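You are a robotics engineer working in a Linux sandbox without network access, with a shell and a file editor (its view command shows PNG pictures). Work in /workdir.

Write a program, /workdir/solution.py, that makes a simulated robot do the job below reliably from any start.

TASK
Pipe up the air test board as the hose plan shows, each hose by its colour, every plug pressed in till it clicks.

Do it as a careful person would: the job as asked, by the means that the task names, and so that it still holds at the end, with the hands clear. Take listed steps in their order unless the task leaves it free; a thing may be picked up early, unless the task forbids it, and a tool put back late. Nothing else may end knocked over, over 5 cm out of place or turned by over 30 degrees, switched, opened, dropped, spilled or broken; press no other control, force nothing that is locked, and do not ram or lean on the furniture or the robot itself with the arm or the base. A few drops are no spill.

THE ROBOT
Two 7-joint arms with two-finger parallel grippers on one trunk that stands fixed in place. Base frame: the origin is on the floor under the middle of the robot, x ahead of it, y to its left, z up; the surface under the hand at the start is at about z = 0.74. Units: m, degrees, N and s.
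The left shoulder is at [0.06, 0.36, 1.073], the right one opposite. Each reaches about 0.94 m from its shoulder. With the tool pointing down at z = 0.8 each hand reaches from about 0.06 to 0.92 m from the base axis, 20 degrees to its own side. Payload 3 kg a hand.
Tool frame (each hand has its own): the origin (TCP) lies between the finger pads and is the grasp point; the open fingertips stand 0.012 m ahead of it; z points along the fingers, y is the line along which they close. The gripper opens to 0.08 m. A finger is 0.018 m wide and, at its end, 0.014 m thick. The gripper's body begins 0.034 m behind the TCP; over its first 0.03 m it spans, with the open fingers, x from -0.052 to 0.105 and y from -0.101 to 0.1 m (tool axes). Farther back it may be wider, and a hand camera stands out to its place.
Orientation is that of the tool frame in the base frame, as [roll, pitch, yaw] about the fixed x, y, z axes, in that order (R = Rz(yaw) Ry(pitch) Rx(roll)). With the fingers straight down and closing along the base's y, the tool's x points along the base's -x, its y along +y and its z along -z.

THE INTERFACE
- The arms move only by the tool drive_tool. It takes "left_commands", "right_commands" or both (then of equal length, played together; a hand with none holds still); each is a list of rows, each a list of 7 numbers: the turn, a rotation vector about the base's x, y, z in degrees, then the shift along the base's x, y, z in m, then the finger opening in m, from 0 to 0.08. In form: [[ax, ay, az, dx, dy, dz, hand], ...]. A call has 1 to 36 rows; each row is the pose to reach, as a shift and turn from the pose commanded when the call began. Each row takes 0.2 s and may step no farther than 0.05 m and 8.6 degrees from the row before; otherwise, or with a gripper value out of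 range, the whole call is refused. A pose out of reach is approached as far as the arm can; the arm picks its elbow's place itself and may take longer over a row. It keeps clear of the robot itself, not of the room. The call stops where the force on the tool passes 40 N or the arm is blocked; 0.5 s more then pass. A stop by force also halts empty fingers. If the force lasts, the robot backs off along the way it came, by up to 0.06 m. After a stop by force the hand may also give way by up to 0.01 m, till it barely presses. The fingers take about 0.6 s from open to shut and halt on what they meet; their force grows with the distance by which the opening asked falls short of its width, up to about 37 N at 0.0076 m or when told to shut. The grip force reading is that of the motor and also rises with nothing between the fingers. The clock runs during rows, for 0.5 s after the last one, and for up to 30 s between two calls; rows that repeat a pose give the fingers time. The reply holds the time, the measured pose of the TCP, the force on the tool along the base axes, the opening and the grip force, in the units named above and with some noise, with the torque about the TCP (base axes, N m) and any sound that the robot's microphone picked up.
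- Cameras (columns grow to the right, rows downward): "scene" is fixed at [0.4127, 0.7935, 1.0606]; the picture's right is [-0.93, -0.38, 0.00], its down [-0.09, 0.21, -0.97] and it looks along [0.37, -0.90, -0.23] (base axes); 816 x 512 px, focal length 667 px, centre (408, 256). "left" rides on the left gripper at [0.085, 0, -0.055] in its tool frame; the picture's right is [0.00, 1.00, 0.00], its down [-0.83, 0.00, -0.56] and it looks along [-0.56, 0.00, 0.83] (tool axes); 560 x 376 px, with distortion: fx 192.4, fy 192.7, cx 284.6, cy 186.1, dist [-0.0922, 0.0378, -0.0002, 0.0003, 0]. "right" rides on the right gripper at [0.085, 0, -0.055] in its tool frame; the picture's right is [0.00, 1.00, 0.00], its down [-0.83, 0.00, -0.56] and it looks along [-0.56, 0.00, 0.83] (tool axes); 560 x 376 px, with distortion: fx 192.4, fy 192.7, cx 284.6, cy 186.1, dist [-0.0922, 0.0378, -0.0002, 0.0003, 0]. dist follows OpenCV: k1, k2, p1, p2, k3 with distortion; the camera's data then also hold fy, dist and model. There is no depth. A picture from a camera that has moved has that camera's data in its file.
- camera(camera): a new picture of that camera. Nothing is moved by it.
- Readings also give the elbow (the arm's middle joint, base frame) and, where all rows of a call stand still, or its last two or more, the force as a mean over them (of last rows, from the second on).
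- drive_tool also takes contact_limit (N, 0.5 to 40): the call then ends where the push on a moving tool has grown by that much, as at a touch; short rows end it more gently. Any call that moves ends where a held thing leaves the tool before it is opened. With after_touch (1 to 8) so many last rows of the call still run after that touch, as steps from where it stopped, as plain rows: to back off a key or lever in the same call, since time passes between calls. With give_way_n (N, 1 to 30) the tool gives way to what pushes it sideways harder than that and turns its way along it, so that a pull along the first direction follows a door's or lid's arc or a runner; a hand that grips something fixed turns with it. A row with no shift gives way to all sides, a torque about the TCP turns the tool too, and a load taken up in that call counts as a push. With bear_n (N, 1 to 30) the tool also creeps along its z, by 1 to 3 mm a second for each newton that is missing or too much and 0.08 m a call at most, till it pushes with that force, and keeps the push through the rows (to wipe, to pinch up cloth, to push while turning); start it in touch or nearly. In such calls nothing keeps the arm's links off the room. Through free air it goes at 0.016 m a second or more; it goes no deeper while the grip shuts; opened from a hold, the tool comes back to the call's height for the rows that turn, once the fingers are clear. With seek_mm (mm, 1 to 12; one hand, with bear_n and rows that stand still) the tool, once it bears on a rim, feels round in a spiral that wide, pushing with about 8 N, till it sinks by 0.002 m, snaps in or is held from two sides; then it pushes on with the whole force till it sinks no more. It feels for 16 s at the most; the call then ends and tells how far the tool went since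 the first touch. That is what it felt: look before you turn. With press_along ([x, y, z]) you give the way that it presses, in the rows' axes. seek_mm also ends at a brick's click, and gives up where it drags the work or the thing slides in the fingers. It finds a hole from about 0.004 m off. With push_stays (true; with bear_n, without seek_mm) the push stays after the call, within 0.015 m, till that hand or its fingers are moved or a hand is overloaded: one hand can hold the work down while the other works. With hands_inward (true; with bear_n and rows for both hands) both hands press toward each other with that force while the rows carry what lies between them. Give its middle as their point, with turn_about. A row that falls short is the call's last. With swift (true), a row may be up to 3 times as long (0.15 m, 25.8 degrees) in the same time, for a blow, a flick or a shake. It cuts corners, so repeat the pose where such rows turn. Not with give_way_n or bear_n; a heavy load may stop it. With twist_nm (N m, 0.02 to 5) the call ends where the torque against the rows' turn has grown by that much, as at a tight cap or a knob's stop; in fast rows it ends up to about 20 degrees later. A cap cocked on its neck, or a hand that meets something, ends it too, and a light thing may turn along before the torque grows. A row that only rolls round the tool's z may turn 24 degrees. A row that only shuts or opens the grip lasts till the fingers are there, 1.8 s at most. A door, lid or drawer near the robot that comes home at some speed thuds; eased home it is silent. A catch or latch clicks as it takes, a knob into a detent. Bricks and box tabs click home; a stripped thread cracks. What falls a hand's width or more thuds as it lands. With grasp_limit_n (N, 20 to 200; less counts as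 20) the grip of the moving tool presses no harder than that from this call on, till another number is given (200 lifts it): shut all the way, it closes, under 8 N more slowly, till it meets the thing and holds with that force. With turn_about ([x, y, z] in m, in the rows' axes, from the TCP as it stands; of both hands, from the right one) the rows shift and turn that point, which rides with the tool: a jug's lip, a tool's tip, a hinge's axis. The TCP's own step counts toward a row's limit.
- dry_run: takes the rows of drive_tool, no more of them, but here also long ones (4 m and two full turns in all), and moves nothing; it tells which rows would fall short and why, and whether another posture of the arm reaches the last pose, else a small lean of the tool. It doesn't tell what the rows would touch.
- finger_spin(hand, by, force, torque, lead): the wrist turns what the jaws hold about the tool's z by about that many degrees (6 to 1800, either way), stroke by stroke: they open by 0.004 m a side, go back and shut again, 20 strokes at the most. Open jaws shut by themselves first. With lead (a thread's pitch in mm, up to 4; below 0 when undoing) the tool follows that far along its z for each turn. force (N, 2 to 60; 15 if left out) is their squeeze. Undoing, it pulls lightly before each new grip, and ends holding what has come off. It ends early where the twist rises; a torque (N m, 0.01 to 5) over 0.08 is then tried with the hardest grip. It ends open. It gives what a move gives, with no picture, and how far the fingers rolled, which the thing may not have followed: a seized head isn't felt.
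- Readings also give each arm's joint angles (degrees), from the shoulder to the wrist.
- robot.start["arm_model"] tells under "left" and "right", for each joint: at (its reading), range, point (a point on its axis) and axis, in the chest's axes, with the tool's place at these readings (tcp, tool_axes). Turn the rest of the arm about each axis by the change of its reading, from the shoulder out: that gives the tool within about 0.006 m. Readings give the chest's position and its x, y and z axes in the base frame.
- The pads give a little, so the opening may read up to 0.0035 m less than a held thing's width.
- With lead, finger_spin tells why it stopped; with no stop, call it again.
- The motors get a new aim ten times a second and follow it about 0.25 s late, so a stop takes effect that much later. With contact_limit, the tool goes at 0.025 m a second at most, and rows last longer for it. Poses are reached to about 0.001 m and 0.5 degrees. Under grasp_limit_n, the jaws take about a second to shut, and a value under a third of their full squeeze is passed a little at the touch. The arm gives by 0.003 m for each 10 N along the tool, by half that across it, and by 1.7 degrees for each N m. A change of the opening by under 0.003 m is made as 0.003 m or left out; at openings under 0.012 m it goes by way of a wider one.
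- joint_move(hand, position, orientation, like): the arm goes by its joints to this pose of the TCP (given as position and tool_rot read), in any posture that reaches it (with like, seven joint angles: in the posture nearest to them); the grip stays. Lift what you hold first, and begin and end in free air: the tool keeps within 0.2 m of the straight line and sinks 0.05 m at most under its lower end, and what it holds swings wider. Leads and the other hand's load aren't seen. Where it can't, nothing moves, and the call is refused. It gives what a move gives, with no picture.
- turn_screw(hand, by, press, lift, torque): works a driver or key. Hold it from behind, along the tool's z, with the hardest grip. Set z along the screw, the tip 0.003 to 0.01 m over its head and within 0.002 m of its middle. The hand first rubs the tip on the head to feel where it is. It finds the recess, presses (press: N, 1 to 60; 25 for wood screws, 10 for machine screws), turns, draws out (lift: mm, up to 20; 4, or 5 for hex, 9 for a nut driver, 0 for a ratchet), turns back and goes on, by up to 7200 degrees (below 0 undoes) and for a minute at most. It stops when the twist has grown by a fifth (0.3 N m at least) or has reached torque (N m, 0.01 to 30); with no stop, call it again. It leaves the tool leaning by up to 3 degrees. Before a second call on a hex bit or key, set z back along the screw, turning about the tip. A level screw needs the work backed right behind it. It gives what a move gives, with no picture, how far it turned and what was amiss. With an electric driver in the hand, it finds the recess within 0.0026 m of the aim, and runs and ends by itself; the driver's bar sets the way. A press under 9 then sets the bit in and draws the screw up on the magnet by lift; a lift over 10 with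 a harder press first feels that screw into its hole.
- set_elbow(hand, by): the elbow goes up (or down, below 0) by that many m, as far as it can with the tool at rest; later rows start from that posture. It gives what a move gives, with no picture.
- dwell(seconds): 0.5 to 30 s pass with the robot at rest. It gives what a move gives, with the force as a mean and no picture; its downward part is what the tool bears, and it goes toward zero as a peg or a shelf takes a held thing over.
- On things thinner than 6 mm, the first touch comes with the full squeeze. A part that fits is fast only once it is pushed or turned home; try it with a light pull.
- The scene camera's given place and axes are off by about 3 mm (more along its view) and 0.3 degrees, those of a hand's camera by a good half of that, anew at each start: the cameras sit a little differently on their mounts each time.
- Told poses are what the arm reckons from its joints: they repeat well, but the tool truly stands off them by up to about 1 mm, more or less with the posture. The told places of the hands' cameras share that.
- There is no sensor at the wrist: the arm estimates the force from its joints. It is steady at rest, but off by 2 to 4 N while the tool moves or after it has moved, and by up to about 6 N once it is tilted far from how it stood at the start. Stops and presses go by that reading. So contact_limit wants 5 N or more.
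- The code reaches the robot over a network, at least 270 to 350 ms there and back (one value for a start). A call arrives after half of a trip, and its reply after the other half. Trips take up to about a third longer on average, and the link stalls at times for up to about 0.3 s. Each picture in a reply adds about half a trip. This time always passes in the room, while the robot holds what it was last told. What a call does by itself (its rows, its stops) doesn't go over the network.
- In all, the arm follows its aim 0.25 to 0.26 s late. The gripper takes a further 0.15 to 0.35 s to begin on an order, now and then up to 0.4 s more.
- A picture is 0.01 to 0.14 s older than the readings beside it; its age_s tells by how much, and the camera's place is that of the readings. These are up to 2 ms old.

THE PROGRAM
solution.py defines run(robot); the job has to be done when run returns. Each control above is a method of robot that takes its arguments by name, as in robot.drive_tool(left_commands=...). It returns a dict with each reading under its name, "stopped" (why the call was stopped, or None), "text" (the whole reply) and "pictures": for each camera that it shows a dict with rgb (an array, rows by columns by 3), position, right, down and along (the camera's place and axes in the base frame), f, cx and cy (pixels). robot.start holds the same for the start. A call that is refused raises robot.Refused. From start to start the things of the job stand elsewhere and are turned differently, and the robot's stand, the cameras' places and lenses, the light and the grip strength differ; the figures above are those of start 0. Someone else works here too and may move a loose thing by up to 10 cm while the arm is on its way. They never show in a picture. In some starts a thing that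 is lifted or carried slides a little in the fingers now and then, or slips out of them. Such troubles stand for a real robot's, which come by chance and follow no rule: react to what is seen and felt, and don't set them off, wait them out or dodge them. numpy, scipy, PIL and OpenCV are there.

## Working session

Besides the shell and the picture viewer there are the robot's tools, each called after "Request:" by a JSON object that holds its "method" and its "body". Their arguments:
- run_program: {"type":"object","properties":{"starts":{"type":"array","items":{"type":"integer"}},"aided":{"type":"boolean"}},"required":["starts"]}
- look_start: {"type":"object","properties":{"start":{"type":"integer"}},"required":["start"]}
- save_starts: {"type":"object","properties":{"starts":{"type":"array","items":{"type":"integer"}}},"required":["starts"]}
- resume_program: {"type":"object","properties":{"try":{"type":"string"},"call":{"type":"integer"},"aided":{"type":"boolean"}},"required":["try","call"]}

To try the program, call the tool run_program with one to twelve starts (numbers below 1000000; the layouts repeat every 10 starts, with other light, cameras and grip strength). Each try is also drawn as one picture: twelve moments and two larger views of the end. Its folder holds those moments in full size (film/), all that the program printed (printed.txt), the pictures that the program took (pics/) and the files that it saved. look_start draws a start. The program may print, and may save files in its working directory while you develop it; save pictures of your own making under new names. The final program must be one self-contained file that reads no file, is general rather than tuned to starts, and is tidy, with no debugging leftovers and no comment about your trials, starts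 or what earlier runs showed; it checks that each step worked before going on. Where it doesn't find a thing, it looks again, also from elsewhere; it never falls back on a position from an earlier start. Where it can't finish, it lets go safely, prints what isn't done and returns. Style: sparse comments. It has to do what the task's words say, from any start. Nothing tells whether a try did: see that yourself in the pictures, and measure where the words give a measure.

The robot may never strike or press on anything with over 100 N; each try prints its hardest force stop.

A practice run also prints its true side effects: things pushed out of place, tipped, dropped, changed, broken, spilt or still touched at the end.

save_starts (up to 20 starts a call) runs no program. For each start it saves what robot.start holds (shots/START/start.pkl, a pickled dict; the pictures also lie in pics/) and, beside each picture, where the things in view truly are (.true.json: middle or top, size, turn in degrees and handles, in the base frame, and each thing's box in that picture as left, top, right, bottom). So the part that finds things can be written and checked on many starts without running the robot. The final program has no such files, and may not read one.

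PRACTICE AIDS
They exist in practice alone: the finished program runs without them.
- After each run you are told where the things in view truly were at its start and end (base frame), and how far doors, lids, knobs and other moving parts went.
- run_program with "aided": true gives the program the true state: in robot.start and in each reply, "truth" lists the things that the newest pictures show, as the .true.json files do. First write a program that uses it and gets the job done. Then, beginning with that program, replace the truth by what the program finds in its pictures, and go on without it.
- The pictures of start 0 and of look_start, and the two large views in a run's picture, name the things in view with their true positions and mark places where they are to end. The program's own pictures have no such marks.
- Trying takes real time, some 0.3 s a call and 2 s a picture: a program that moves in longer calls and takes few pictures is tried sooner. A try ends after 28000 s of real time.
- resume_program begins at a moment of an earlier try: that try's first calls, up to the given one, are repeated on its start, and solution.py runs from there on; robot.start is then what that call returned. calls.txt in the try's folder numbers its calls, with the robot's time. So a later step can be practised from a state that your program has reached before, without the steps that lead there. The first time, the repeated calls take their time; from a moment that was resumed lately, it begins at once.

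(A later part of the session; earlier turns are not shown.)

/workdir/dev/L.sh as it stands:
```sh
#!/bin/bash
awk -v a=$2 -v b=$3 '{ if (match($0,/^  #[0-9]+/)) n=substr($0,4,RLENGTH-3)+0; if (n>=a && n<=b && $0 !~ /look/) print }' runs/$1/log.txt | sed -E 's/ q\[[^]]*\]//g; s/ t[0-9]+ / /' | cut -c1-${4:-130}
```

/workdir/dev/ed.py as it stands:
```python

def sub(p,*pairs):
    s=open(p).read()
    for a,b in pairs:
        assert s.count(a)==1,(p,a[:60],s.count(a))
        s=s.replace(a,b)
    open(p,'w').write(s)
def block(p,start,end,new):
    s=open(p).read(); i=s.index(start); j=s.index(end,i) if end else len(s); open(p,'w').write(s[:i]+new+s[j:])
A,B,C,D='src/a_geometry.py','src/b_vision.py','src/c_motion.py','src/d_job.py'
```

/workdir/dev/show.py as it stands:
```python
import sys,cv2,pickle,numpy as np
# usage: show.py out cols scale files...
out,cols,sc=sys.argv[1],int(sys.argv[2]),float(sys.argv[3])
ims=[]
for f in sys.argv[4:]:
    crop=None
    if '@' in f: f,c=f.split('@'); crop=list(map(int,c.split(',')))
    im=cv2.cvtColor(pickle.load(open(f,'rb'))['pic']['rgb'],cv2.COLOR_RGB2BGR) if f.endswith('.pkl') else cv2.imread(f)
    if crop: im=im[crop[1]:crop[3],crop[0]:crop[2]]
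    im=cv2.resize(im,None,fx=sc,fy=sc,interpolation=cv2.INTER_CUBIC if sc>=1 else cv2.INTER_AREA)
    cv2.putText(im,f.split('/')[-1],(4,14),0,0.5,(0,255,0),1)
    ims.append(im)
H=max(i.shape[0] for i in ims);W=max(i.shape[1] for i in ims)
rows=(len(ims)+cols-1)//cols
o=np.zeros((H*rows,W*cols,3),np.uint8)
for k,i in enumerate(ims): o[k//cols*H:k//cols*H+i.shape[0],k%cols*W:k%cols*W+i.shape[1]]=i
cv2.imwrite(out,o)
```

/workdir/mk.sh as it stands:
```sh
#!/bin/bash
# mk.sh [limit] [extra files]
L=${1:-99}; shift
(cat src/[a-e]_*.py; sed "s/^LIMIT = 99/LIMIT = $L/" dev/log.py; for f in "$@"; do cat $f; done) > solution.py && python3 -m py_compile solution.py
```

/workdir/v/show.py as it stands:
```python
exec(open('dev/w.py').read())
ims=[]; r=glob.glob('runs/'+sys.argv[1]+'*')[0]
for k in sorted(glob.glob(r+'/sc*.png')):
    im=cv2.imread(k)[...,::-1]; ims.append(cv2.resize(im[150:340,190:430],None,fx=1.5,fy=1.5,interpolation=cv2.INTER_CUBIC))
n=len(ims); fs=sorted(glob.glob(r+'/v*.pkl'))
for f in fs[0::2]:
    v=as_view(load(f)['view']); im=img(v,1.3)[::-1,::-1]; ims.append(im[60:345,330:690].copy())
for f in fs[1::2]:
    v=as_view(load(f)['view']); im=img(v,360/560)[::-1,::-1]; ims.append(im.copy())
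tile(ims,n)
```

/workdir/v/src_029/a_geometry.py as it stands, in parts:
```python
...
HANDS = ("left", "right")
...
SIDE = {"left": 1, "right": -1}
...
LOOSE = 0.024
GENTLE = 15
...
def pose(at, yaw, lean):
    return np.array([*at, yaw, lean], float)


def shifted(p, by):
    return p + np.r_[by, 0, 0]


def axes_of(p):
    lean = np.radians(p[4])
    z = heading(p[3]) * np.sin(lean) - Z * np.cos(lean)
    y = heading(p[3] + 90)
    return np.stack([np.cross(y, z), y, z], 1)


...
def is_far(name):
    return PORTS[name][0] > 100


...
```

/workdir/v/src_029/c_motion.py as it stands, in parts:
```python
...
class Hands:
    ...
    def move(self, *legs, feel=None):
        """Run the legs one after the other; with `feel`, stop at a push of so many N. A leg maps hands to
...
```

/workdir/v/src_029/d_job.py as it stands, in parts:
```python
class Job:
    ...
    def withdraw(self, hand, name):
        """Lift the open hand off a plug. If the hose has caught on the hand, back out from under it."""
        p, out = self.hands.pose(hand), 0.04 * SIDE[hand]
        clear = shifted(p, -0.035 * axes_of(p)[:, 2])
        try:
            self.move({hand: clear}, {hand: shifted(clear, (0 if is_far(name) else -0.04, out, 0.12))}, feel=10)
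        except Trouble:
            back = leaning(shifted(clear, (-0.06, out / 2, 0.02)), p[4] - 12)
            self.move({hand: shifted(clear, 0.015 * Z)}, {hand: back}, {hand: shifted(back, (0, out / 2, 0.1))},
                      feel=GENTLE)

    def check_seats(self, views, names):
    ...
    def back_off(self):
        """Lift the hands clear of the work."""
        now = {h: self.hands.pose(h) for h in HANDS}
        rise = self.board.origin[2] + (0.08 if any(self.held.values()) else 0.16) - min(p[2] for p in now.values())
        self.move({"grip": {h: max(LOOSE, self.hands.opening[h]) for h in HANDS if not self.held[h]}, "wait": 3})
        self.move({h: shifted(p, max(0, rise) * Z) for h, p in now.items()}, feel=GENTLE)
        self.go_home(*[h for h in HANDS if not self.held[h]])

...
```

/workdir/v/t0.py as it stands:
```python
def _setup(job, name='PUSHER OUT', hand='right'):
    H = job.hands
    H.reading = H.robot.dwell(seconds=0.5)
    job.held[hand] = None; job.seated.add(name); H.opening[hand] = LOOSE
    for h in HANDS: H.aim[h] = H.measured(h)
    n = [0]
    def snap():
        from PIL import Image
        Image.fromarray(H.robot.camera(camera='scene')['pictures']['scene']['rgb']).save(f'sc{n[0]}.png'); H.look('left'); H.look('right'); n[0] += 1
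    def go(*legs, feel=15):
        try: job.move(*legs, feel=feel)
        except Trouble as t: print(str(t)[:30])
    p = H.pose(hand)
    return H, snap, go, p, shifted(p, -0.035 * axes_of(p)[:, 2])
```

```bash
cd /workdir && cat src/a_geometry.py; head -c 1500 v/hook.py
```

```text
"""Pipe up the air test board.

One hand lifts a hose by a plug, the other catches the plug that dangles, and each presses its
plug home: first the cylinder end, then the valve end.

A pose is (x, y, z, yaw, lean): the fingers close level, and point `lean` degrees from straight
down toward the heading `yaw`. A held plug stands upright when the lean equals its grip angle.
"""
import contextlib
import functools
import itertools
import re
from collections import Counter, namedtuple

import cv2
import numpy as np
from scipy.optimize import least_squares
from scipy.spatial.transform import Rotation

HANDS = ("left", "right")
OTHER = {"left": "right", "right": "left"}
SIDE = {"left": 1, "right": -1}
COLOURS = ("blue", "yellow", "red")
X, Y, Z = np.eye(3)
MM = 0.001
TABLE = 0.74

# The board's make, in mm from the mouth of port 1 B. The cylinders' ports stand in the order of
# work: from the middle outward, so that slack hoses do not settle on a port that is still to do.
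PORT_HEIGHT = 0.058
PORTS = {
    "SLIDE OUT": (148, 20), "SLIDE BACK": (148, -22), "GATE OUT": (148, 140),
    "PUSHER OUT": (148, -100), "PUSHER BACK": (148, -142), "GATE BACK": (148, 98),
    "1 A": (42, 0), "2 A": (42, -56), "3 A": (42, -112),
    "1 B": (0, 0), "2 B": (0, -56), "3 B": (0, -112),
    "AIR": (20, 136), "P": (20, 66),
}
PLATE = (-48, 201, -192, 177, -58, -47)
ANVIL = (-13, 41, 46, 84, -58, -9)
BLOCKS = (
    PLATE, ANVIL, (-35, 55, -131, 22, -58, -9), (-25, 60, 110, 157, -58, -8),
    (121, 162, -178, 156, -58, -9),
)
SHEET = (0, 302, -211, 211, -150, 0)

# The plug's make, along its axis from the middle: tip, and the barrel's rims with their radii.
TIP = 0.0235
RIMS = ((0.0095, 0.0061), (0.0084, 0.007), (-0.0145, 0.007), (-0.0171, 0.005))
# Where colour meets metal, by the way to the metal and the rims that may form the edge.
BANDS = ((1, (*RIMS[:2], (0.0095, 0.003))), (-1, (*RIMS[2:], (-0.0171, 0.004))), (1, ((-TIP, 0.0033),)))
SEAT = 0.010
GRIP = np.array([-0.001, 0, 0.012])
FINGERTIP = np.array([0.009, 0, 0.012])
HANG = {"blue": 0.26, "yellow": 0.26, "red": 0.145}
LOOSE = 0.024
GENTLE = 15

Plug = namedtuple("Plug", "at axis score")


class Trouble(Exception):
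    """A step did not work out."""


class OutOfReach(Trouble):
    """A hand fell short of its pose."""


def unit(v):
    return v / (np.linalg.norm(v, axis=-1, keepdims=True) + 1e-12)


def heading(yaw):
    return np.array([np.cos(np.radians(yaw)), np.sin(np.radians(yaw)), 0.0])


def yaw_of(v):
    return np.degrees(np.arctan2(v[1], v[0]))


def turned(vector):
    return cv2.Rodrigues(np.asarray(vector, float))[0]


def turn_of(matrix):
    return Rotation.from_matrix(matrix).as_rotvec()


def pose(at, yaw, lean):
    return np.array([*at, yaw, lean], float)


def shifted(p, by):
    return p + np.r_[by, 0, 0]


def axes_of(p):
    lean = np.radians(p[4])
    z = heading(p[3]) * np.sin(lean) - Z * np.cos(lean)
    y = heading(p[3] + 90)
    return np.stack([np.cross(y, z), y, z], 1)


def carrying(point, at, yaw, lean):
    """The pose that brings a point of the tool to a place."""
    p = pose(at, yaw, lean)
    return shifted(p, -axes_of(p) @ point)


def leaning(p, lean):
    return np.r_[p[:4], lean]


def wound(hand, yaw):
    """The heading as the wrist of that hand can wind to it."""
    return SIDE[hand] * ((SIDE[hand] * yaw + 150) % 360 - 150)


def grip_axis(angle):
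    return np.array([np.sin(np.radians(angle)), 0.0, np.cos(np.radians(angle))])


def grip_angle(plug):
    return np.degrees(np.arctan2(plug.axis[0], plug.axis[2]))


def slant_of(plug, yaw):
    """By how many degrees a hanging plug points toward that heading."""
    return np.degrees(np.arctan2(plug.axis @ heading(yaw), -plug.axis[2]))


def tip_of(plug):
    return plug.at + TIP * plug.axis


def is_far(name):
    return PORTS[name][0] > 100


def grid(origin, across, up, us, vs):
    return origin + us[:, None, None] * across + vs[None, :, None] * up


class Board:
    def __init__(self, x, y, z, yaw, tilt=0):
        self.origin = np.array([x, y, z])
        self.yaw = yaw
        self.axes = turned(Z * np.radians(yaw)) @ turned(-Y * np.radians(tilt))

    def at(self, x, y, z=0):
        return self.origin + self.axes @ np.array([x, y, z]) * MM

    def port(self, name):
        return self.at(*PORTS[name])

    def local(self, points):
        return (points - self.origin) @ self.axes / MM


class Sign(Board):
    """The hose plan, a drawing of the board on a leaning sheet; the origin is its foot."""

    def __init__(self, x, y, yaw):
        super().__init__(x, y, TABLE + 0.002, yaw, 60)

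    def port(self, name):
        return self.at(*(PORTS[name] * np.array([0.9, 1.072]) + [92.7, 5.9]))


import base64
_S = pickle.loads(base64.b64decode(b'gASVPQwAAAAAAAB9lCiMA2FpbZR9lCiMBGxlZnSUjBZudW1weS5fY29yZS5tdWx0aWFycmF5lIwMX3JlY29uc3RydWN0lJOUjAVudW1weZSMB25kYXJyYXmUk5RLAIWUQwFilIeUUpQoSwFLA4WUaAeMBWR0eXBllJOUjAJmOJSJiIeUUpQoSwOMATyUTk5OSv////9K/////0sAdJRiiUMYFNQtDMKd6j8wdmLXTvyNv28MTpSgYe0/lHSUYmgGaAlLAIWUaAuHlFKUKEsBSwNLA4aUaBOJQ0jsWGgZd7rQv3FVaeVgFO4/yMlietQSzD/WTHQI1QrnP3zxFYBc1tU/7y1IOLVV478cFjxSt5HkvwAAAAAAAAAAOlDPom+D6L+UdJRihpSMBXJpZ2h0lGgGaAlLAIWUaAuHlFKUKEsBSwOFlGgTiUMYYazViiK26T+RRuvDv13Ev89clPHNR+o/lHSUYmgGaAlLAIWUaAuHlFKUKEsBSwNLA4aUaBOJQ0iKar0Cpn3iv75S9pu+89+/ami2zhSp5D/rwmg6DU/Vv6TSA7EDuus/sprSwSHP1z8Byv6UQ9jnvwAAAAAAAAAAYiPhizlX5b+UdJRihpR1jAdvcGVuaW5nlH2UKGgDRwAAAAAAAAAAaB9HAAAAAAAAAAB1jARoZWxklH2UKGgDaAZoCUsAhZRoC4eUUpQoSwFLA4WUaBOJQxj8qfHSTWJQvwAAAAAAAAAA+n5qvHSTiD+UdJRiaAZoCUsAhZRoC4eUUpQoSwFLA4WUaBOJQxiCacjgP2fnPwAAAAAAAAAAK5yMOe7S5T+UdJRiSwGHlGgfaAZoCUsAhZRoC4eUUpQoSwFLA4WUaBOJQxh6G5sqmGsnv/6o0Ai1uyi/zj6MGtdGiT+UdJRiaAZoCUsAhZRoC4eUUpQoSwFLA4WUaBOJQxj+zdaUQ9jnP+J3CnkTTf2+UFq9izlX5T+UdJRiaASMBnNjYWxhcpSTlGgQjAJmOJSJiIeUUpQoSwNoFE5OTkr/////Sv////9LAHSUYkMIsI1Ylx7z5z+UhpRSlIeUdYwGZXJyb3JzlH2UKGgDaAZoCUsAhZRoC4eUUpQoSwFLBoWUaBOJQzB+kqyNdSo7v6vx5UBC7lI/0LvJTNJzT7/XBdj1DT/FviTTb0l80WI/UikqzjzuYr+UdJRiaB9oBmgJSwCFlGgLh5RSlChLAUsGhZRoE4lDMIXAGZ2wPEs/0wM9RfpR6D5v5oflxDxlP5WcY0V5f2U/cUnCms4FRr8Xk5ElOmNUP5R0lGJ1jARsaW5rlIwEYmx1ZZSMClBVU0hFUiBPVVSUjAMyIEGUh5SMBnNlYXRlZJSPlCiMAzMgQZSMAzEgQZSMCVNMSURFIE9VVJSMCEdBVEUgT1VUlIwKU0xJREUgQkFDS5SMAzMgQpSQjARwbGFulF2U
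```

```bash
cd /workdir && python3 - <<'E'
exec(open('dev/ed.py').read())
sub(D,('''        self.move({"grip": {h: max(LOOSE, self.hands.opening[h]) for h in HANDS if not self.held[h]}, "wait": 3})
''','''        self.move({"grip": {h: 0.0 if self.held[h] else max(LOOSE, self.hands.opening[h]) for h in HANDS}, "wait": 3})
'''))
E
cat > v/t1.py <<'E'
def _work(job):
    H, snap, go, p, clear = _setup(job)
    go({'right': clear}); snap()
    go({'grip': {'right': 0.05}, 'wait': 3}); snap()
    for s in (0.3, 0.6, 1):
        go({'right': shifted(clear, s * np.array([0, -0.04, 0.12]))}); snap()
Job.work = _work
E
./mk.sh 99 v/hook.py v/t0.py v/t1.py; tail -c 600 v/hook.py; ls runs | tail -20; dev/L.sh 029_start63 172 190 220
```

```text
, robot):
    if 'left_position' not in robot.start:
        robot.start.update({k: v for k, v in robot.dwell(seconds=0.5).items() if k != 'pictures'})
    _hands(s, robot)
Hands.__init__ = _hnew
def HOOK(job):
    H = job.hands; H.aim, H.opening, H.errors = _S['aim'], _S['opening'], _S['errors']
    for h, x in _S['held'].items(): job.held[h] = x and Plug(*x)
    job.link, job.seated, job.plan = _S['link'], _S['seated'], _S['plan']
    job.board, job.sign = Board(*_S['board']), Sign(*_S['sign'])
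    for k, x in _S.get('extra', {}).items(): setattr(job, k, x)
    job.survey = lambda *a: None

026_start47
026_start48
026_start49
026_start57
026_start59
027_start59
028_start59
029_start60
029_start61
029_start62
029_start63
029_start64
029_start65
029_start66
029_start67
029_start68
029_start69
029_start76
029_start79
030_start63
  #172 gap31 room28 need168 l [831.9 -29.9 917.9] y-70 l40 F[0 2 1] w12.6 r [ 803.4 -159.   874.5] y30 l45 F[ 0  0 -2] w12.6 
  measured True at [-0.2 -0.2 12.3] angle 48.2 side -0.0 tip [17.3 -0.2 28. ] score 0.75
enter ['right', 'PUSHER OUT'] after #174
sweep ['right', 'PUSHER OUT'] after #174
  #175 gap37 room4 need213 l [831.5 -14.9 918.4] y-70 l40 F[0 1 0] w12.6 r [ 802.8 -158.4  832.2] y30 l48 F[ 0  3 -3] w13.1 
  #176 gap70 room10 need207 r [ 804.5 -158.5  825.4] y30 l49 F[1 2 6] w13.1 
press ['right', 'PUSHER OUT'] after #176
  #177 gap80 room1 need218 r [ 803.8 -158.7  815.8] y30 l49 F[ 5  2 16] w13.1  heard: snap
  #178 gap81 room-3 need210 r [ 804.1 -158.7  816.1] y30 l48 F[1 0 0] w23.9 
  height -0.5
  #181 gap72 room16 need210 r [ 779.2 -198.5  922.4] y30 l48 F[-2  3 -4] w24.6 stopped in row 5 (right hand): the force on the tool changed by as much as was asked; the commanded pose now lies on the row's line, as far a
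  #182 gap70 room4 need210 r [ 721.7 -204.2  922.8] y30 l36 F[-1  4 -9] w24.6 stopped in row 7 (right hand): the force on the tool changed by as much as was asked; the commanded pose now lies on the row's line, as far al
back_off [] after #182
TROUBLE stopped in row 7 (right hand): the force on the tool changed by as much as was asked; the commanded pose now lies on the row's line, as far along as the tool got
  #183 gap102 room69 need210 r [ 722.4 -204.5  922.3] y30 l36 F[-1  4 -9] w24.6 
  #184 gap102 room53 need210 l [831.5 -14.9 918.3] y-70 l40 F[ 0  1 -1] w12.6 r [ 722.4 -204.5  922.3] y30 l36 F[-1  4 -9] w24.6 
  #185 gap115 room92 need210 r [ 691.4 -460.7 1032.8] y-1 l-0 F[1 1 0] w23.9  heard: pop, thud
insert ['left', '2 A'] after #185
  #186 gap166 room24 need224 l [ 696.4 -107.6  854.6] y-20 l47 F[ 2 -1  0] w12.6 
  #187 gap57 room83 need167 r [ 777.4 -232.8  921.2] y79 l32 F[ 0  1 -1] w79.8 
  measured True at [-0.9 -0.8 12.6] angle 45.4 side 0.0 tip [15.9 -0.8 29.1] score 0.75
enter ['left', '2 A'] after #189
sweep ['left', '2 A'] after #189
  #190 gap67 room3 need176 l [ 696.4 -106.7  832.1] y-20 l45 F[3 1 1] w12.6 r [ 777.2 -247.9  921.2] y79 l32 F[-1  0  0] w79.8 
```

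Request:
{"method": "resume_program", "body": {"try": "029_start63", "call": 180}}

```text
start 63: the program ran to its end; ended at 532 s after 21 calls; force stops 0; side effects: ab blue5 a is still touched; picture: runs/031_start63/film.png
truly, at the start (base frame, m): blue air hose middle [0.69, 0.296, 0.743]; blue hose plug middle [0.664, 0.198, 0.747], turned -4.0 degrees; blue hose plug middle [0.702, 0.196, 0.747], turned 175.0 degrees; blue air hose middle [0.719, -0.393, 0.743]; blue hose plug middle [0.701, -0.287, 0.747], turned 3.0 degrees; blue hose plug middle [0.739, -0.3, 0.747], turned -176.0 degrees; blue air hose middle [0.823, -0.433, 0.746]; blue hose plug middle [0.809, -0.336, 0.747], turned -168.0 degrees; blue hose plug middle [0.846, -0.336, 0.748], turned -177.0 degrees; yellow air hose middle [0.632, -0.423, 0.743]; yellow hose plug middle [0.616, -0.323, 0.747], turned 173.0 degrees; yellow hose plug middle [0.654, -0.324, 0.747], turned 176.0 degrees; yellow air hose middle [0.768, 0.303, 0.743]; yellow hose plug middle [0.757, 0.202, 0.747], turned 7.0 degrees; yellow hose plug middle [0.795, 0.205, 0.747], turned -176.0 degrees; yellow air hose middle [0.852, 0.295, 0.743]
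truly, at the end (base frame, m): blue air hose middle [0.757, 0.02, 0.884]; blue hose plug middle [0.706, -0.054, 0.808], turned -104.0 degrees; blue hose plug middle [0.812, 0.086, 0.808], turned 158.0 degrees; blue air hose middle [0.791, -0.118, 0.85]; blue hose plug middle [0.812, -0.034, 0.808], turned 19.0 degrees; blue hose plug middle [0.706, -0.166, 0.808], turned -69.0 degrees; blue air hose middle [0.852, -0.084, 0.875]; blue hose plug middle [0.834, -0.023, 0.91], turned -56.0 degrees; blue hose plug middle [0.812, -0.154, 0.808], turned -144.0 degrees; yellow air hose middle [0.753, -0.141, 0.863]; yellow hose plug middle [0.664, -0.166, 0.808], turned -91.0 degrees; yellow hose plug middle [0.812, -0.076, 0.808], turned 36.0 degrees; yellow air hose middle [0.768, 0.303, 0.743]; yellow hose plug middle [0.757, 0.202, 0.747], turned 4.0 degrees; yellow hose plug middle [0.795, 0.205, 0.747], turned -177.0 degrees; yellow air hose middle [0.852, 0.295, 0.743]
```

```bash
cd /workdir && rm -f v/a.png; python3 v/show.py 031; cat runs/031_start63/log.txt | cut -c1-200; cat runs/031_start63/printed.txt
```

```text
  #182 t514 gap80 room16 need210 r [ 780.7 -171.3  839.3] y30 l48 F[1 0 0] w23.9 q[-17  41 104  26 -18 -63] 
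  #184 look left
  #185 look right
  #186 t518 gap80 room16 need210 r [ 781.1 -171.   838.7] y30 l48 F[ 1  0 -1] w49.9 q[-17  41 104  26 -18 -63] 
  #188 look left
  #189 look right
  #190 t522 gap72 room42 need210 r [ 780.4 -183.8  874.8] y30 l48 F[ 0  1 -2] w49.9 q[-18  41 107  27 -16 -61] 
  #192 look left
  #193 look right
  #194 t526 gap74 room69 need210 r [ 780.5 -195.3  911. ] y30 l48 F[ 0  1 -2] w49.9 q[-20  41 109  28 -12 -60] 
  #196 look left
  #197 look right
  #198 t531 gap82 room91 need210 r [ 781.  -211.7  959.1] y30 l48 F[ 0  0 -2] w49.9 q[-22  41 111  29  -7 -58] 
  #200 look left
  #201 look right
```

View /workdir/v/a.png

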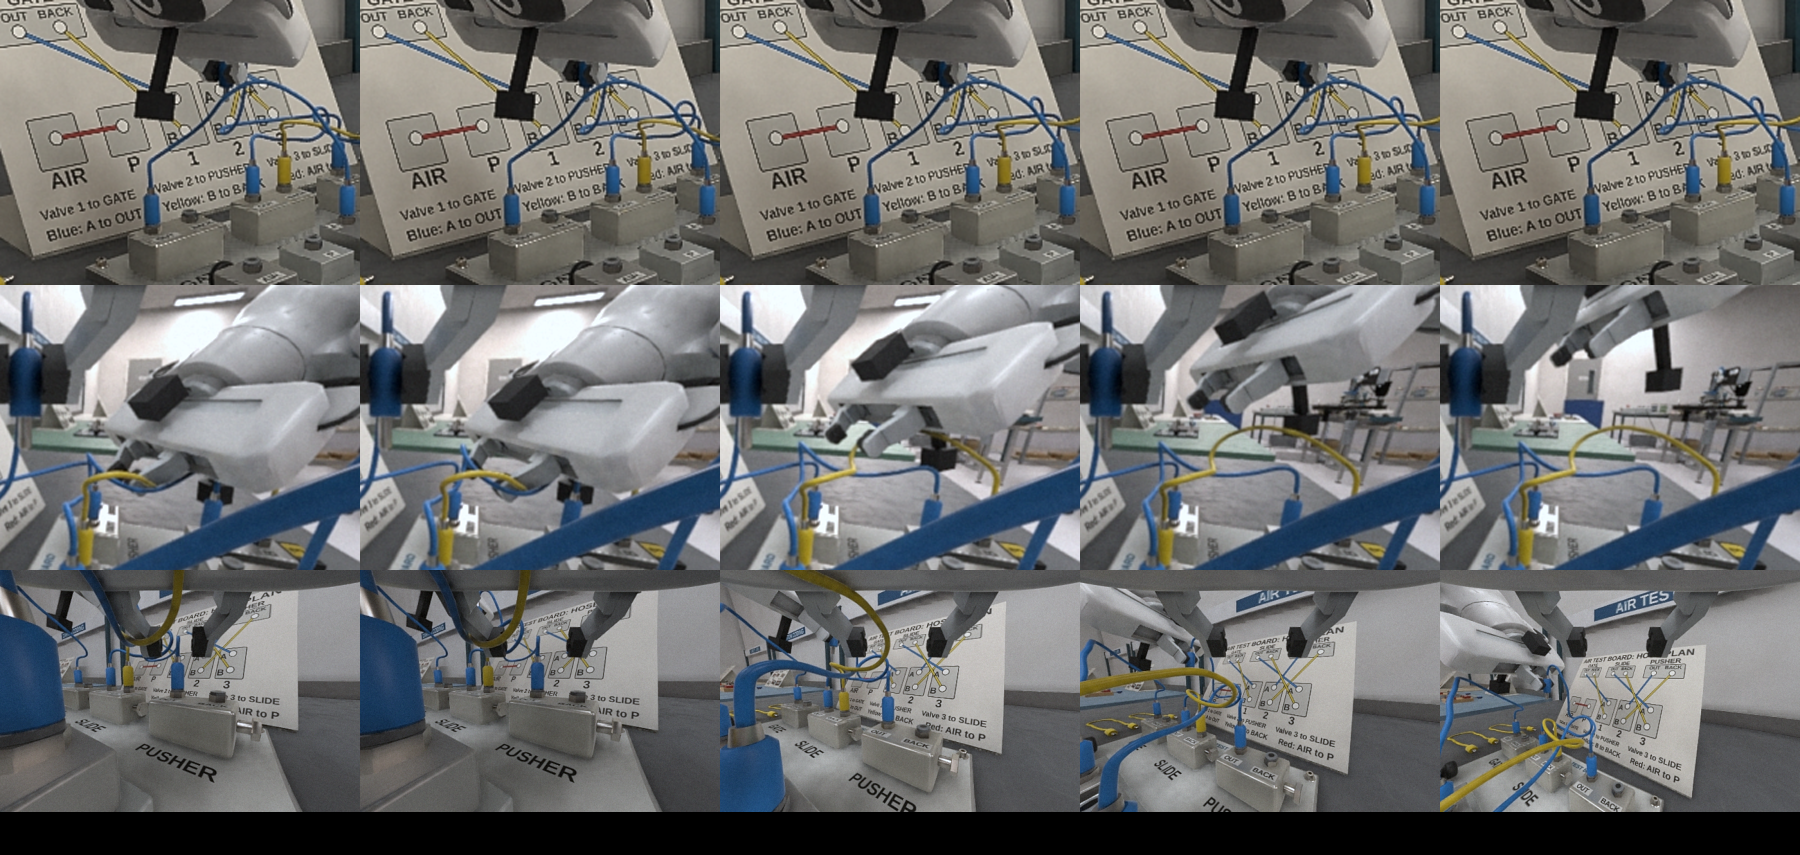

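```bash
cd /workdir && cat > v/t1.py <<'E'
def _work(job):
    H, snap, go, p, clear = _setup(job)
    go({'right': clear}, {'right': shifted(clear, (0, -0.04, 0.12))}, feel=10); snap()
    q = H.pose('right')
    go({'right': shifted(q, (0, 0.005, -0.015))}, feel=None); snap()
    go({'grip': {'right': 0.06}, 'wait': 3}); snap()
    go({'right': shifted(clear, (0, -0.04, 0.12))}, feel=10); snap()
Job.work = _work
E
./mk.sh 99 v/hook.py v/t0.py v/t1.py
```

```text
(no output)
```

Request:
{"method": "resume_program", "body": {"try": "029_start63", "call": 180}}

```text
start 63: the program ran to its end; ended at 531 s after 17 calls; force stops 0; side effects: ab blue5 a is still touched; picture: runs/032_start63/film.png
truly, at the start (base frame, m): blue air hose middle [0.69, 0.296, 0.743]; blue hose plug middle [0.664, 0.198, 0.747], turned -4.0 degrees; blue hose plug middle [0.702, 0.196, 0.747], turned 175.0 degrees; blue air hose middle [0.719, -0.393, 0.743]; blue hose plug middle [0.701, -0.287, 0.747], turned 3.0 degrees; blue hose plug middle [0.739, -0.3, 0.747], turned -176.0 degrees; blue air hose middle [0.823, -0.433, 0.746]; blue hose plug middle [0.809, -0.336, 0.747], turned -168.0 degrees; blue hose plug middle [0.846, -0.336, 0.748], turned -177.0 degrees; yellow air hose middle [0.632, -0.423, 0.743]; yellow hose plug middle [0.616, -0.323, 0.747], turned 173.0 degrees; yellow hose plug middle [0.654, -0.324, 0.747], turned 176.0 degrees; yellow air hose middle [0.768, 0.303, 0.743]; yellow hose plug middle [0.757, 0.202, 0.747], turned 7.0 degrees; yellow hose plug middle [0.795, 0.205, 0.747], turned -176.0 degrees; yellow air hose middle [0.852, 0.295, 0.743]
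truly, at the end (base frame, m): blue air hose middle [0.757, 0.02, 0.884]; blue hose plug middle [0.706, -0.054, 0.808], turned -104.0 degrees; blue hose plug middle [0.812, 0.086, 0.808], turned 158.0 degrees; blue air hose middle [0.79, -0.117, 0.851]; blue hose plug middle [0.812, -0.034, 0.808], turned 19.0 degrees; blue hose plug middle [0.706, -0.166, 0.808], turned -69.0 degrees; blue air hose middle [0.852, -0.084, 0.875]; blue hose plug middle [0.834, -0.023, 0.91], turned -56.0 degrees; blue hose plug middle [0.812, -0.154, 0.808], turned -144.0 degrees; yellow air hose middle [0.758, -0.145, 0.864]; yellow hose plug middle [0.665, -0.166, 0.808], turned -90.0 degrees; yellow hose plug middle [0.812, -0.076, 0.808], turned 36.0 degrees; yellow air hose middle [0.768, 0.303, 0.743]; yellow hose plug middle [0.757, 0.202, 0.747], turned 4.0 degrees; yellow hose plug middle [0.795, 0.205, 0.747], turned -177.0 degrees; yellow air hose middle [0.852, 0.295, 0.743]
stopped in row 5 (right hand):
```

```bash
cd /workdir && rm -f v/a.png; python3 v/show.py 032; cat runs/032_start63/log.txt | grep -v look | cut -c1-160; cat runs/032_start63/printed.txt
```

```text
  #182 t518 gap72 room16 need210 r [ 779.2 -198.7  920.2] y30 l48 F[-2  2 -4] w24.6 q[-21  41 110  28 -11 -59] stopped in row 5 (right hand): the force on the t
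  #186 t521 gap73 room65 need210 r [ 781.2 -194.8  907.4] y30 l48 F[ 2 -1 -2] w23.9 q[-20  41 109  28 -13 -59] 
  #190 t524 gap74 room67 need210 r [ 780.9 -194.2  906.8] y30 l48 F[ 1 -1 -1] w60.0 q[-20  41 109  28 -12 -59] 
  #194 t529 gap82 room90 need210 r [ 781.2 -211.3  958.5] y30 l48 F[ 2  0 -2] w60.0 q[-22  41 111  29  -6 -57] 
stopped in row 5 (right hand):
```

View /workdir/v/a.png

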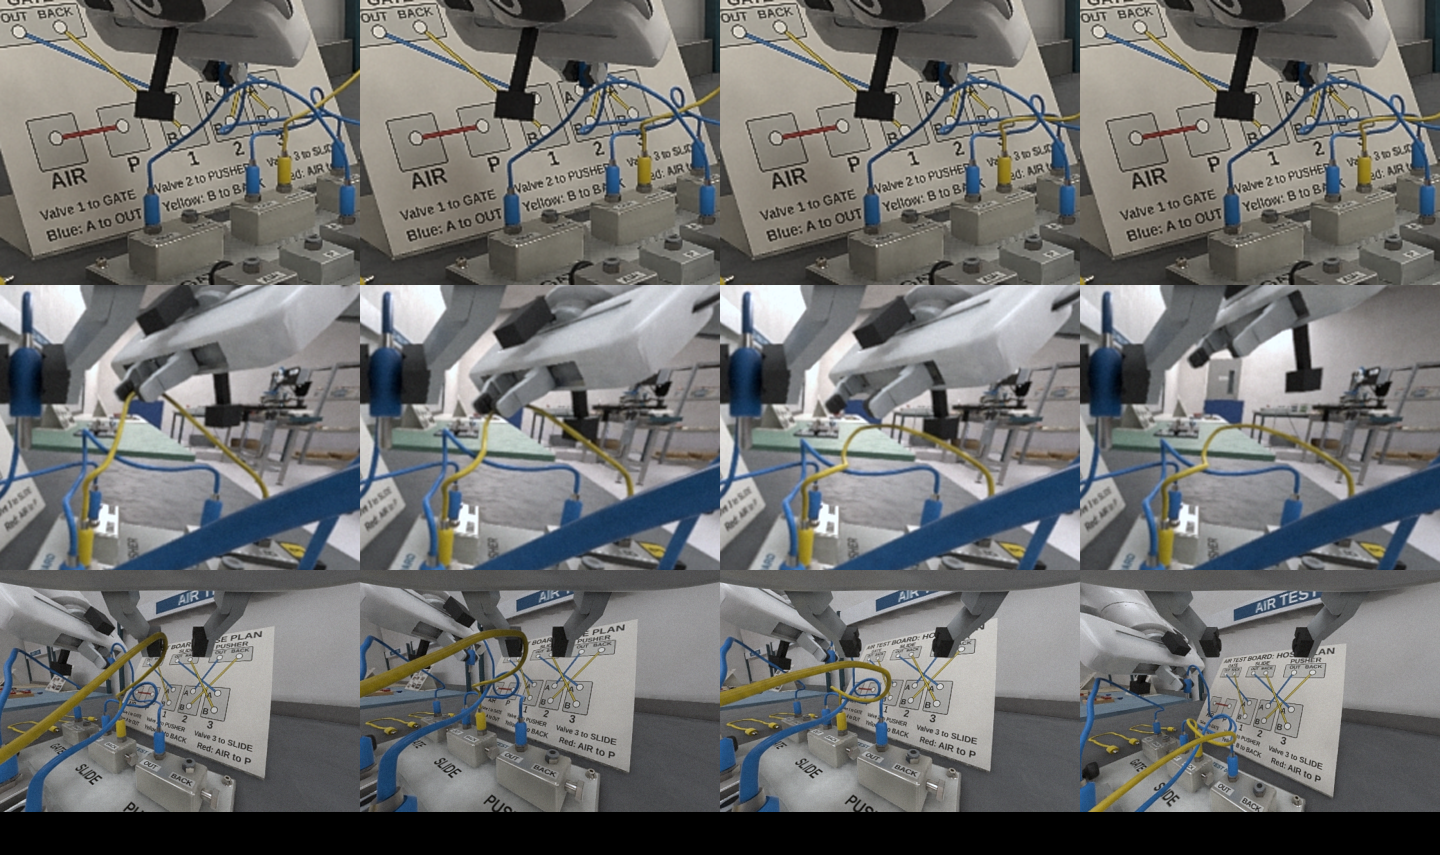

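```bash
cd /workdir && python3 - <<'E'
exec(open('dev/ed.py').read())
sub(D,('''        """Lift the open hand off a plug. If the hose has caught on the hand, back out from under it."""
        p, out = self.hands.pose(hand), 0.04 * SIDE[hand]
        clear = shifted(p, -0.035 * axes_of(p)[:, 2])
        try:
            self.move({hand: clear}, {hand: shifted(clear, (0 if is_far(name) else -0.04, out, 0.12))}, feel=10)
''','''        """Lift the hand off a plug, spreading the fingers to shed hoses. If one catches, back out from under it."""
        p, out = self.hands.pose(hand), 0.04 * SIDE[hand]
        clear, way = shifted(p, -0.035 * axes_of(p)[:, 2]), np.array([0 if is_far(name) else -0.04, out, 0.12])
        try:
            self.move({hand: clear}, {hand: shifted(clear, way / 4)},
                      {hand: shifted(clear, way), "grip": {hand: 0.06}}, feel=10)
'''),('''            self.move({hand: shifted(clear, 0.015 * Z)}, {hand: back}, {hand: shifted(back, (0, out / 2, 0.1))},
                      feel=GENTLE)
''','''            self.move({hand: shifted(clear, 0.015 * Z), "grip": {hand: 0.06}}, {hand: back},
                      {hand: shifted(back, (0, out / 2, 0.1))}, feel=GENTLE)
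'''))
E
cat > v/t1.py <<'E'
def _work(job):
    H, snap, go, p, clear = _setup(job)
    job.withdraw('right', 'PUSHER OUT'); snap()
Job.work = _work
E
./mk.sh 99 v/hook.py v/t0.py v/t1.py; grep -n "PUSHER OUT\|stopped\|TROUBLE\|height" runs/029_start64/log.txt | cut -c1-170 | head -40
```

```text
53:  height -1.3
71:  height -0.5
116:  height -0.8
135:  height -0.5
176:  height -0.3
194:  height -0.1
220:insert ['right', 'PUSHER OUT'] after #165
226:enter ['right', 'PUSHER OUT'] after #169
227:sweep ['right', 'PUSHER OUT'] after #169
230:press ['right', 'PUSHER OUT'] after #171
237:  height -0.5
238:  #178 t507 gap65 room18 need210 r [ 780.  -140.4  914.2] y31 l41 F[-1  6 -4] w23.4 q[  7  16 102  45   1 -59] stopped in row 4 (right hand): the force on the tool ch
239:  #179 t516 gap62 room6 need210 r [ 722.4 -152.1  919.1] y30 l30 F[ 0  5 -7] w23.4 q[ 24  -5 113  36  12 -43] stopped in row 7 (right hand): the force on the tool cha
241:TROUBLE stopped in row 7 (right hand): the force on the tool changed by as much as was asked; the commanded pose now lies on the row's line, as far along as the tool 
261:  height -0.1
272:  height 0.0
273:  height 0.2
274:  height 0.1
275:  height -0.2
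276:  height -0.7
277:  height -0.2
278:  height -0.8
336:TROUBLE a plug slipped in the fingers
```

Request:
{"method": "resume_program", "body": {"try": "029_start63", "call": 180}}

```text
start 63: the program ran to its end; ended at 521 s after 5 calls; force stops 0; side effects: ab blue5 a is still touched; picture: runs/033_start63/film.png
truly, at the start (base frame, m): blue air hose middle [0.69, 0.296, 0.743]; blue hose plug middle [0.664, 0.198, 0.747], turned -4.0 degrees; blue hose plug middle [0.702, 0.196, 0.747], turned 175.0 degrees; blue air hose middle [0.719, -0.393, 0.743]; blue hose plug middle [0.701, -0.287, 0.747], turned 3.0 degrees; blue hose plug middle [0.739, -0.3, 0.747], turned -176.0 degrees; blue air hose middle [0.823, -0.433, 0.746]; blue hose plug middle [0.809, -0.336, 0.747], turned -168.0 degrees; blue hose plug middle [0.846, -0.336, 0.748], turned -177.0 degrees; yellow air hose middle [0.632, -0.423, 0.743]; yellow hose plug middle [0.616, -0.323, 0.747], turned 173.0 degrees; yellow hose plug middle [0.654, -0.324, 0.747], turned 176.0 degrees; yellow air hose middle [0.768, 0.303, 0.743]; yellow hose plug middle [0.757, 0.202, 0.747], turned 7.0 degrees; yellow hose plug middle [0.795, 0.205, 0.747], turned -176.0 degrees; yellow air hose middle [0.852, 0.295, 0.743]
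truly, at the end (base frame, m): blue air hose middle [0.757, 0.02, 0.884]; blue hose plug middle [0.706, -0.054, 0.808], turned -104.0 degrees; blue hose plug middle [0.812, 0.086, 0.808], turned 158.0 degrees; blue air hose middle [0.791, -0.118, 0.851]; blue hose plug middle [0.812, -0.034, 0.808], turned 19.0 degrees; blue hose plug middle [0.706, -0.166, 0.808], turned -69.0 degrees; blue air hose middle [0.852, -0.084, 0.875]; blue hose plug middle [0.834, -0.023, 0.91], turned -56.0 degrees; blue hose plug middle [0.812, -0.154, 0.808], turned -144.0 degrees; yellow air hose middle [0.754, -0.141, 0.864]; yellow hose plug middle [0.664, -0.166, 0.808], turned -91.0 degrees; yellow hose plug middle [0.812, -0.076, 0.808], turned 36.0 degrees; yellow air hose middle [0.768, 0.303, 0.743]; yellow hose plug middle [0.757, 0.202, 0.747], turned 4.0 degrees; yellow hose plug middle [0.795, 0.205, 0.747], turned -177.0 degrees; yellow air hose middle [0.852, 0.295, 0.743]
```

```bash
cd /workdir && cat runs/033_start63/log.txt | grep -v look | cut -c1-160; cat runs/033_start63/printed.txt
```

```text
  #182 t519 gap72 room16 need210 r [ 781.2 -211.9  958.5] y30 l48 F[ 1  2 -3] w60.0 q[-22  41 111  29  -7 -58] 
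```

```bash
cd /workdir && sed -n 226,240p runs/029_start64/log.txt | cut -c1-170; cat dev/resume.py; ls runs/029_start64/s01[67]*
```

```text
enter ['right', 'PUSHER OUT'] after #169
sweep ['right', 'PUSHER OUT'] after #169
  #170 t487 gap50 room8 need213 l [832.6  35.5 917. ] y-70 l40 F[0 0 0] w12.6 q[  2  27  68  18  35 -70] r [ 806.6 -108.1  832.2] y30 l42 F[ 2  2 -3] w12.6 q[ 10  16  89 
  #171 t489 gap60 room13 need207 r [ 807.  -107.8  825.5] y30 l42 F[4 4 5] w12.6 q[ 10  17  89  41  -4 -58] 
press ['right', 'PUSHER OUT'] after #171
  #172 t492 gap69 room2 need218 r [ 806.3 -107.7  821. ] y30 l43 F[ 2  3 21] w12.6 q[  8  19  88  41  -7 -60] 
  #173 t493 gap81 room-2 need220 r [ 806.4 -107.9  819.9] y30 l44 F[ 3  5 24] w12.6 q[  7  20  88  40  -7 -60] 
  #174 t497 gap79 room-2 need223 r [ 805.1 -108.7  815.2] y30 l43 F[ 2  3 17] w12.9 q[  7  20  88  40  -7 -60]  heard: snap
  #175 t500 gap72 room-2 need210 r [ 805.2 -108.4  814.8] y30 l42 F[ 2  4 -2] w23.8 q[ 10  17  88  45  -5 -62] 
  #176 look left
  #177 look right
  height -0.5
  #178 t507 gap65 room18 need210 r [ 780.  -140.4  914.2] y31 l41 F[-1  6 -4] w23.4 q[  7  16 102  45   1 -59] stopped in row 4 (right hand): the force on the tool change
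  #179 t516 gap62 room6 need210 r [ 722.4 -152.1  919.1] y30 l30 F[ 0  5 -7] w23.4 q[ 24  -5 113  36  12 -43] stopped in row 7 (right hand): the force on the tool changed
back_off [] after #179
# resume.py run call  -> prints a hook that restores the job's state
import sys,glob,pickle,base64
run=glob.glob('runs/'+sys.argv[1]+'*')[0]; n=int(sys.argv[2])
S=pickle.load(open(f'{run}/s{n:04d}.pkl','rb')); st=pickle.load(open('shots/0/start.pkl','rb'))
S['start']={k:st[k] for k in ('arm_model','chest position')}
print(f'''
import base64
_S = pickle.loads(base64.b64decode({base64.b64encode(pickle.dumps(S))!r}))
CALL0 = {n}
_arm = Arm.__init__
Arm.__init__ = lambda s, start, h: _arm(s, start if 'arm_model' in start else _S['start'], h)
_hands = Hands.__init__
def _hnew(s, robot):
    if 'left_position' not in robot.start:
        robot.start.update({{k: v for k, v in robot.dwell(seconds=0.5).items() if k != 'pictures'}})
    _hands(s, robot)
Hands.__init__ = _hnew
def HOOK(job):
    H = job.hands; H.aim, H.opening, H.errors = _S['aim'], _S['opening'], _S['errors']
    for h, x in _S['held'].items(): job.held[h] = x and Plug(*x)
    job.link, job.seated, job.plan = _S['link'], _S['seated'], _S['plan']
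    job.board, job.sign = Board(*_S['board']), Sign(*_S['sign'])
    for k, x in _S.get('extra', {{}}).items(): setattr(job, k, x)
    job.survey = lambda *a: None
''')
runs/029_start64/s0165.pkl
runs/029_start64/s0169.pkl
runs/029_start64/s0171.pkl
runs/029_start64/s0179.pkl
```

```bash
cd /workdir && python3 dev/resume.py 029_start64 171 | sed 's/^CALL0 = 171/CALL0 = 177/' > v/hook.py && ./mk.sh 99 v/hook.py v/t0.py v/t1.py
```

```text
(no output)
```

Request:
{"method": "resume_program", "body": {"try": "029_start64", "call": 177}}

```text
start 64: the program ran to its end; ended at 515 s after 3 calls; force stops 0; side effects: ab blue5 b is still touched; ab blue3 is still touched; picture: runs/034_start64/film.png
truly, at the start (base frame, m): blue air hose middle [0.702, 0.344, 0.743]; blue hose plug middle [0.656, 0.254, 0.747], turned -16.0 degrees; blue hose plug middle [0.692, 0.243, 0.747], turned 163.0 degrees; blue air hose middle [0.735, -0.393, 0.743]; blue hose plug middle [0.7, -0.297, 0.747], turned 10.0 degrees; blue hose plug middle [0.738, -0.291, 0.747], turned -172.0 degrees; blue air hose middle [0.836, -0.328, 0.743]; blue hose plug middle [0.872, -0.233, 0.747], turned -31.0 degrees; blue hose plug middle [0.905, -0.253, 0.747], turned 148.0 degrees; yellow air hose middle [0.663, -0.385, 0.743]; yellow hose plug middle [0.622, -0.293, 0.747], turned -172.0 degrees; yellow hose plug middle [0.659, -0.284, 0.747], turned -170.0 degrees; yellow air hose middle [0.787, 0.352, 0.743]; yellow hose plug middle [0.752, 0.257, 0.747], turned -7.0 degrees; yellow hose plug middle [0.79, 0.25, 0.747], turned 169.0 degrees; yellow air hose middle [0.88, 0.319, 0.743]
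truly, at the end (base frame, m): blue air hose middle [0.755, 0.07, 0.885]; blue hose plug middle [0.706, -0.004, 0.808], turned -105.0 degrees; blue hose plug middle [0.812, 0.136, 0.808], turned 148.0 degrees; blue air hose middle [0.768, -0.105, 0.866]; blue hose plug middle [0.707, -0.117, 0.808], turned 10.0 degrees; blue hose plug middle [0.812, 0.014, 0.808], turned -71.0 degrees; blue air hose middle [0.829, -0.066, 0.918]; blue hose plug middle [0.811, -0.104, 0.808], turned 34.0 degrees; blue hose plug middle [0.836, 0.027, 0.91], turned -125.0 degrees; yellow air hose middle [0.753, -0.09, 0.861]; yellow hose plug middle [0.664, -0.116, 0.808], turned -91.0 degrees; yellow hose plug middle [0.812, -0.026, 0.808], turned 41.0 degrees; yellow air hose middle [0.787, 0.352, 0.743]; yellow hose plug middle [0.752, 0.257, 0.747], turned -9.0 degrees; yellow hose plug middle [0.79, 0.25, 0.747], turned 169.0 degrees; yellow air hose middle [0.88, 0.319, 0.743]
hifted(clear, 0.015 * Z), "grip": {hand: 0.06}}, {hand: back},
    ~~~~~~~~~^^^^^^^^^^^^^^^^^^^^^^^^^^^^^^^^^^^^^^^^^^^^^^^^^^^^^^^^^^^^^^^^^^^^^^^
              {hand: shifted(back, (0, out / 2, 0.1))}, feel=GENTLE)
              ^^^^^^^^^^^^^^^^^^^^^^^^^^^^^^^^^^^^^^^^^^^^^^^^^^^^^^
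  File "solution.py", line 686, in move
    rows = self.send(rows, {"contact_limit": feel} if feel else {})
  File "solution.py", line 1344, in g
    r = f(*a, **k)
  File "solution.py", line 718, in send
    raise Trouble(stopped)
<run_path>.Trouble: stopped in row 5 (right hand): the force on the tool changed by as much as was asked; the commanded pose now lies on the row's line, as far along as the tool got
```

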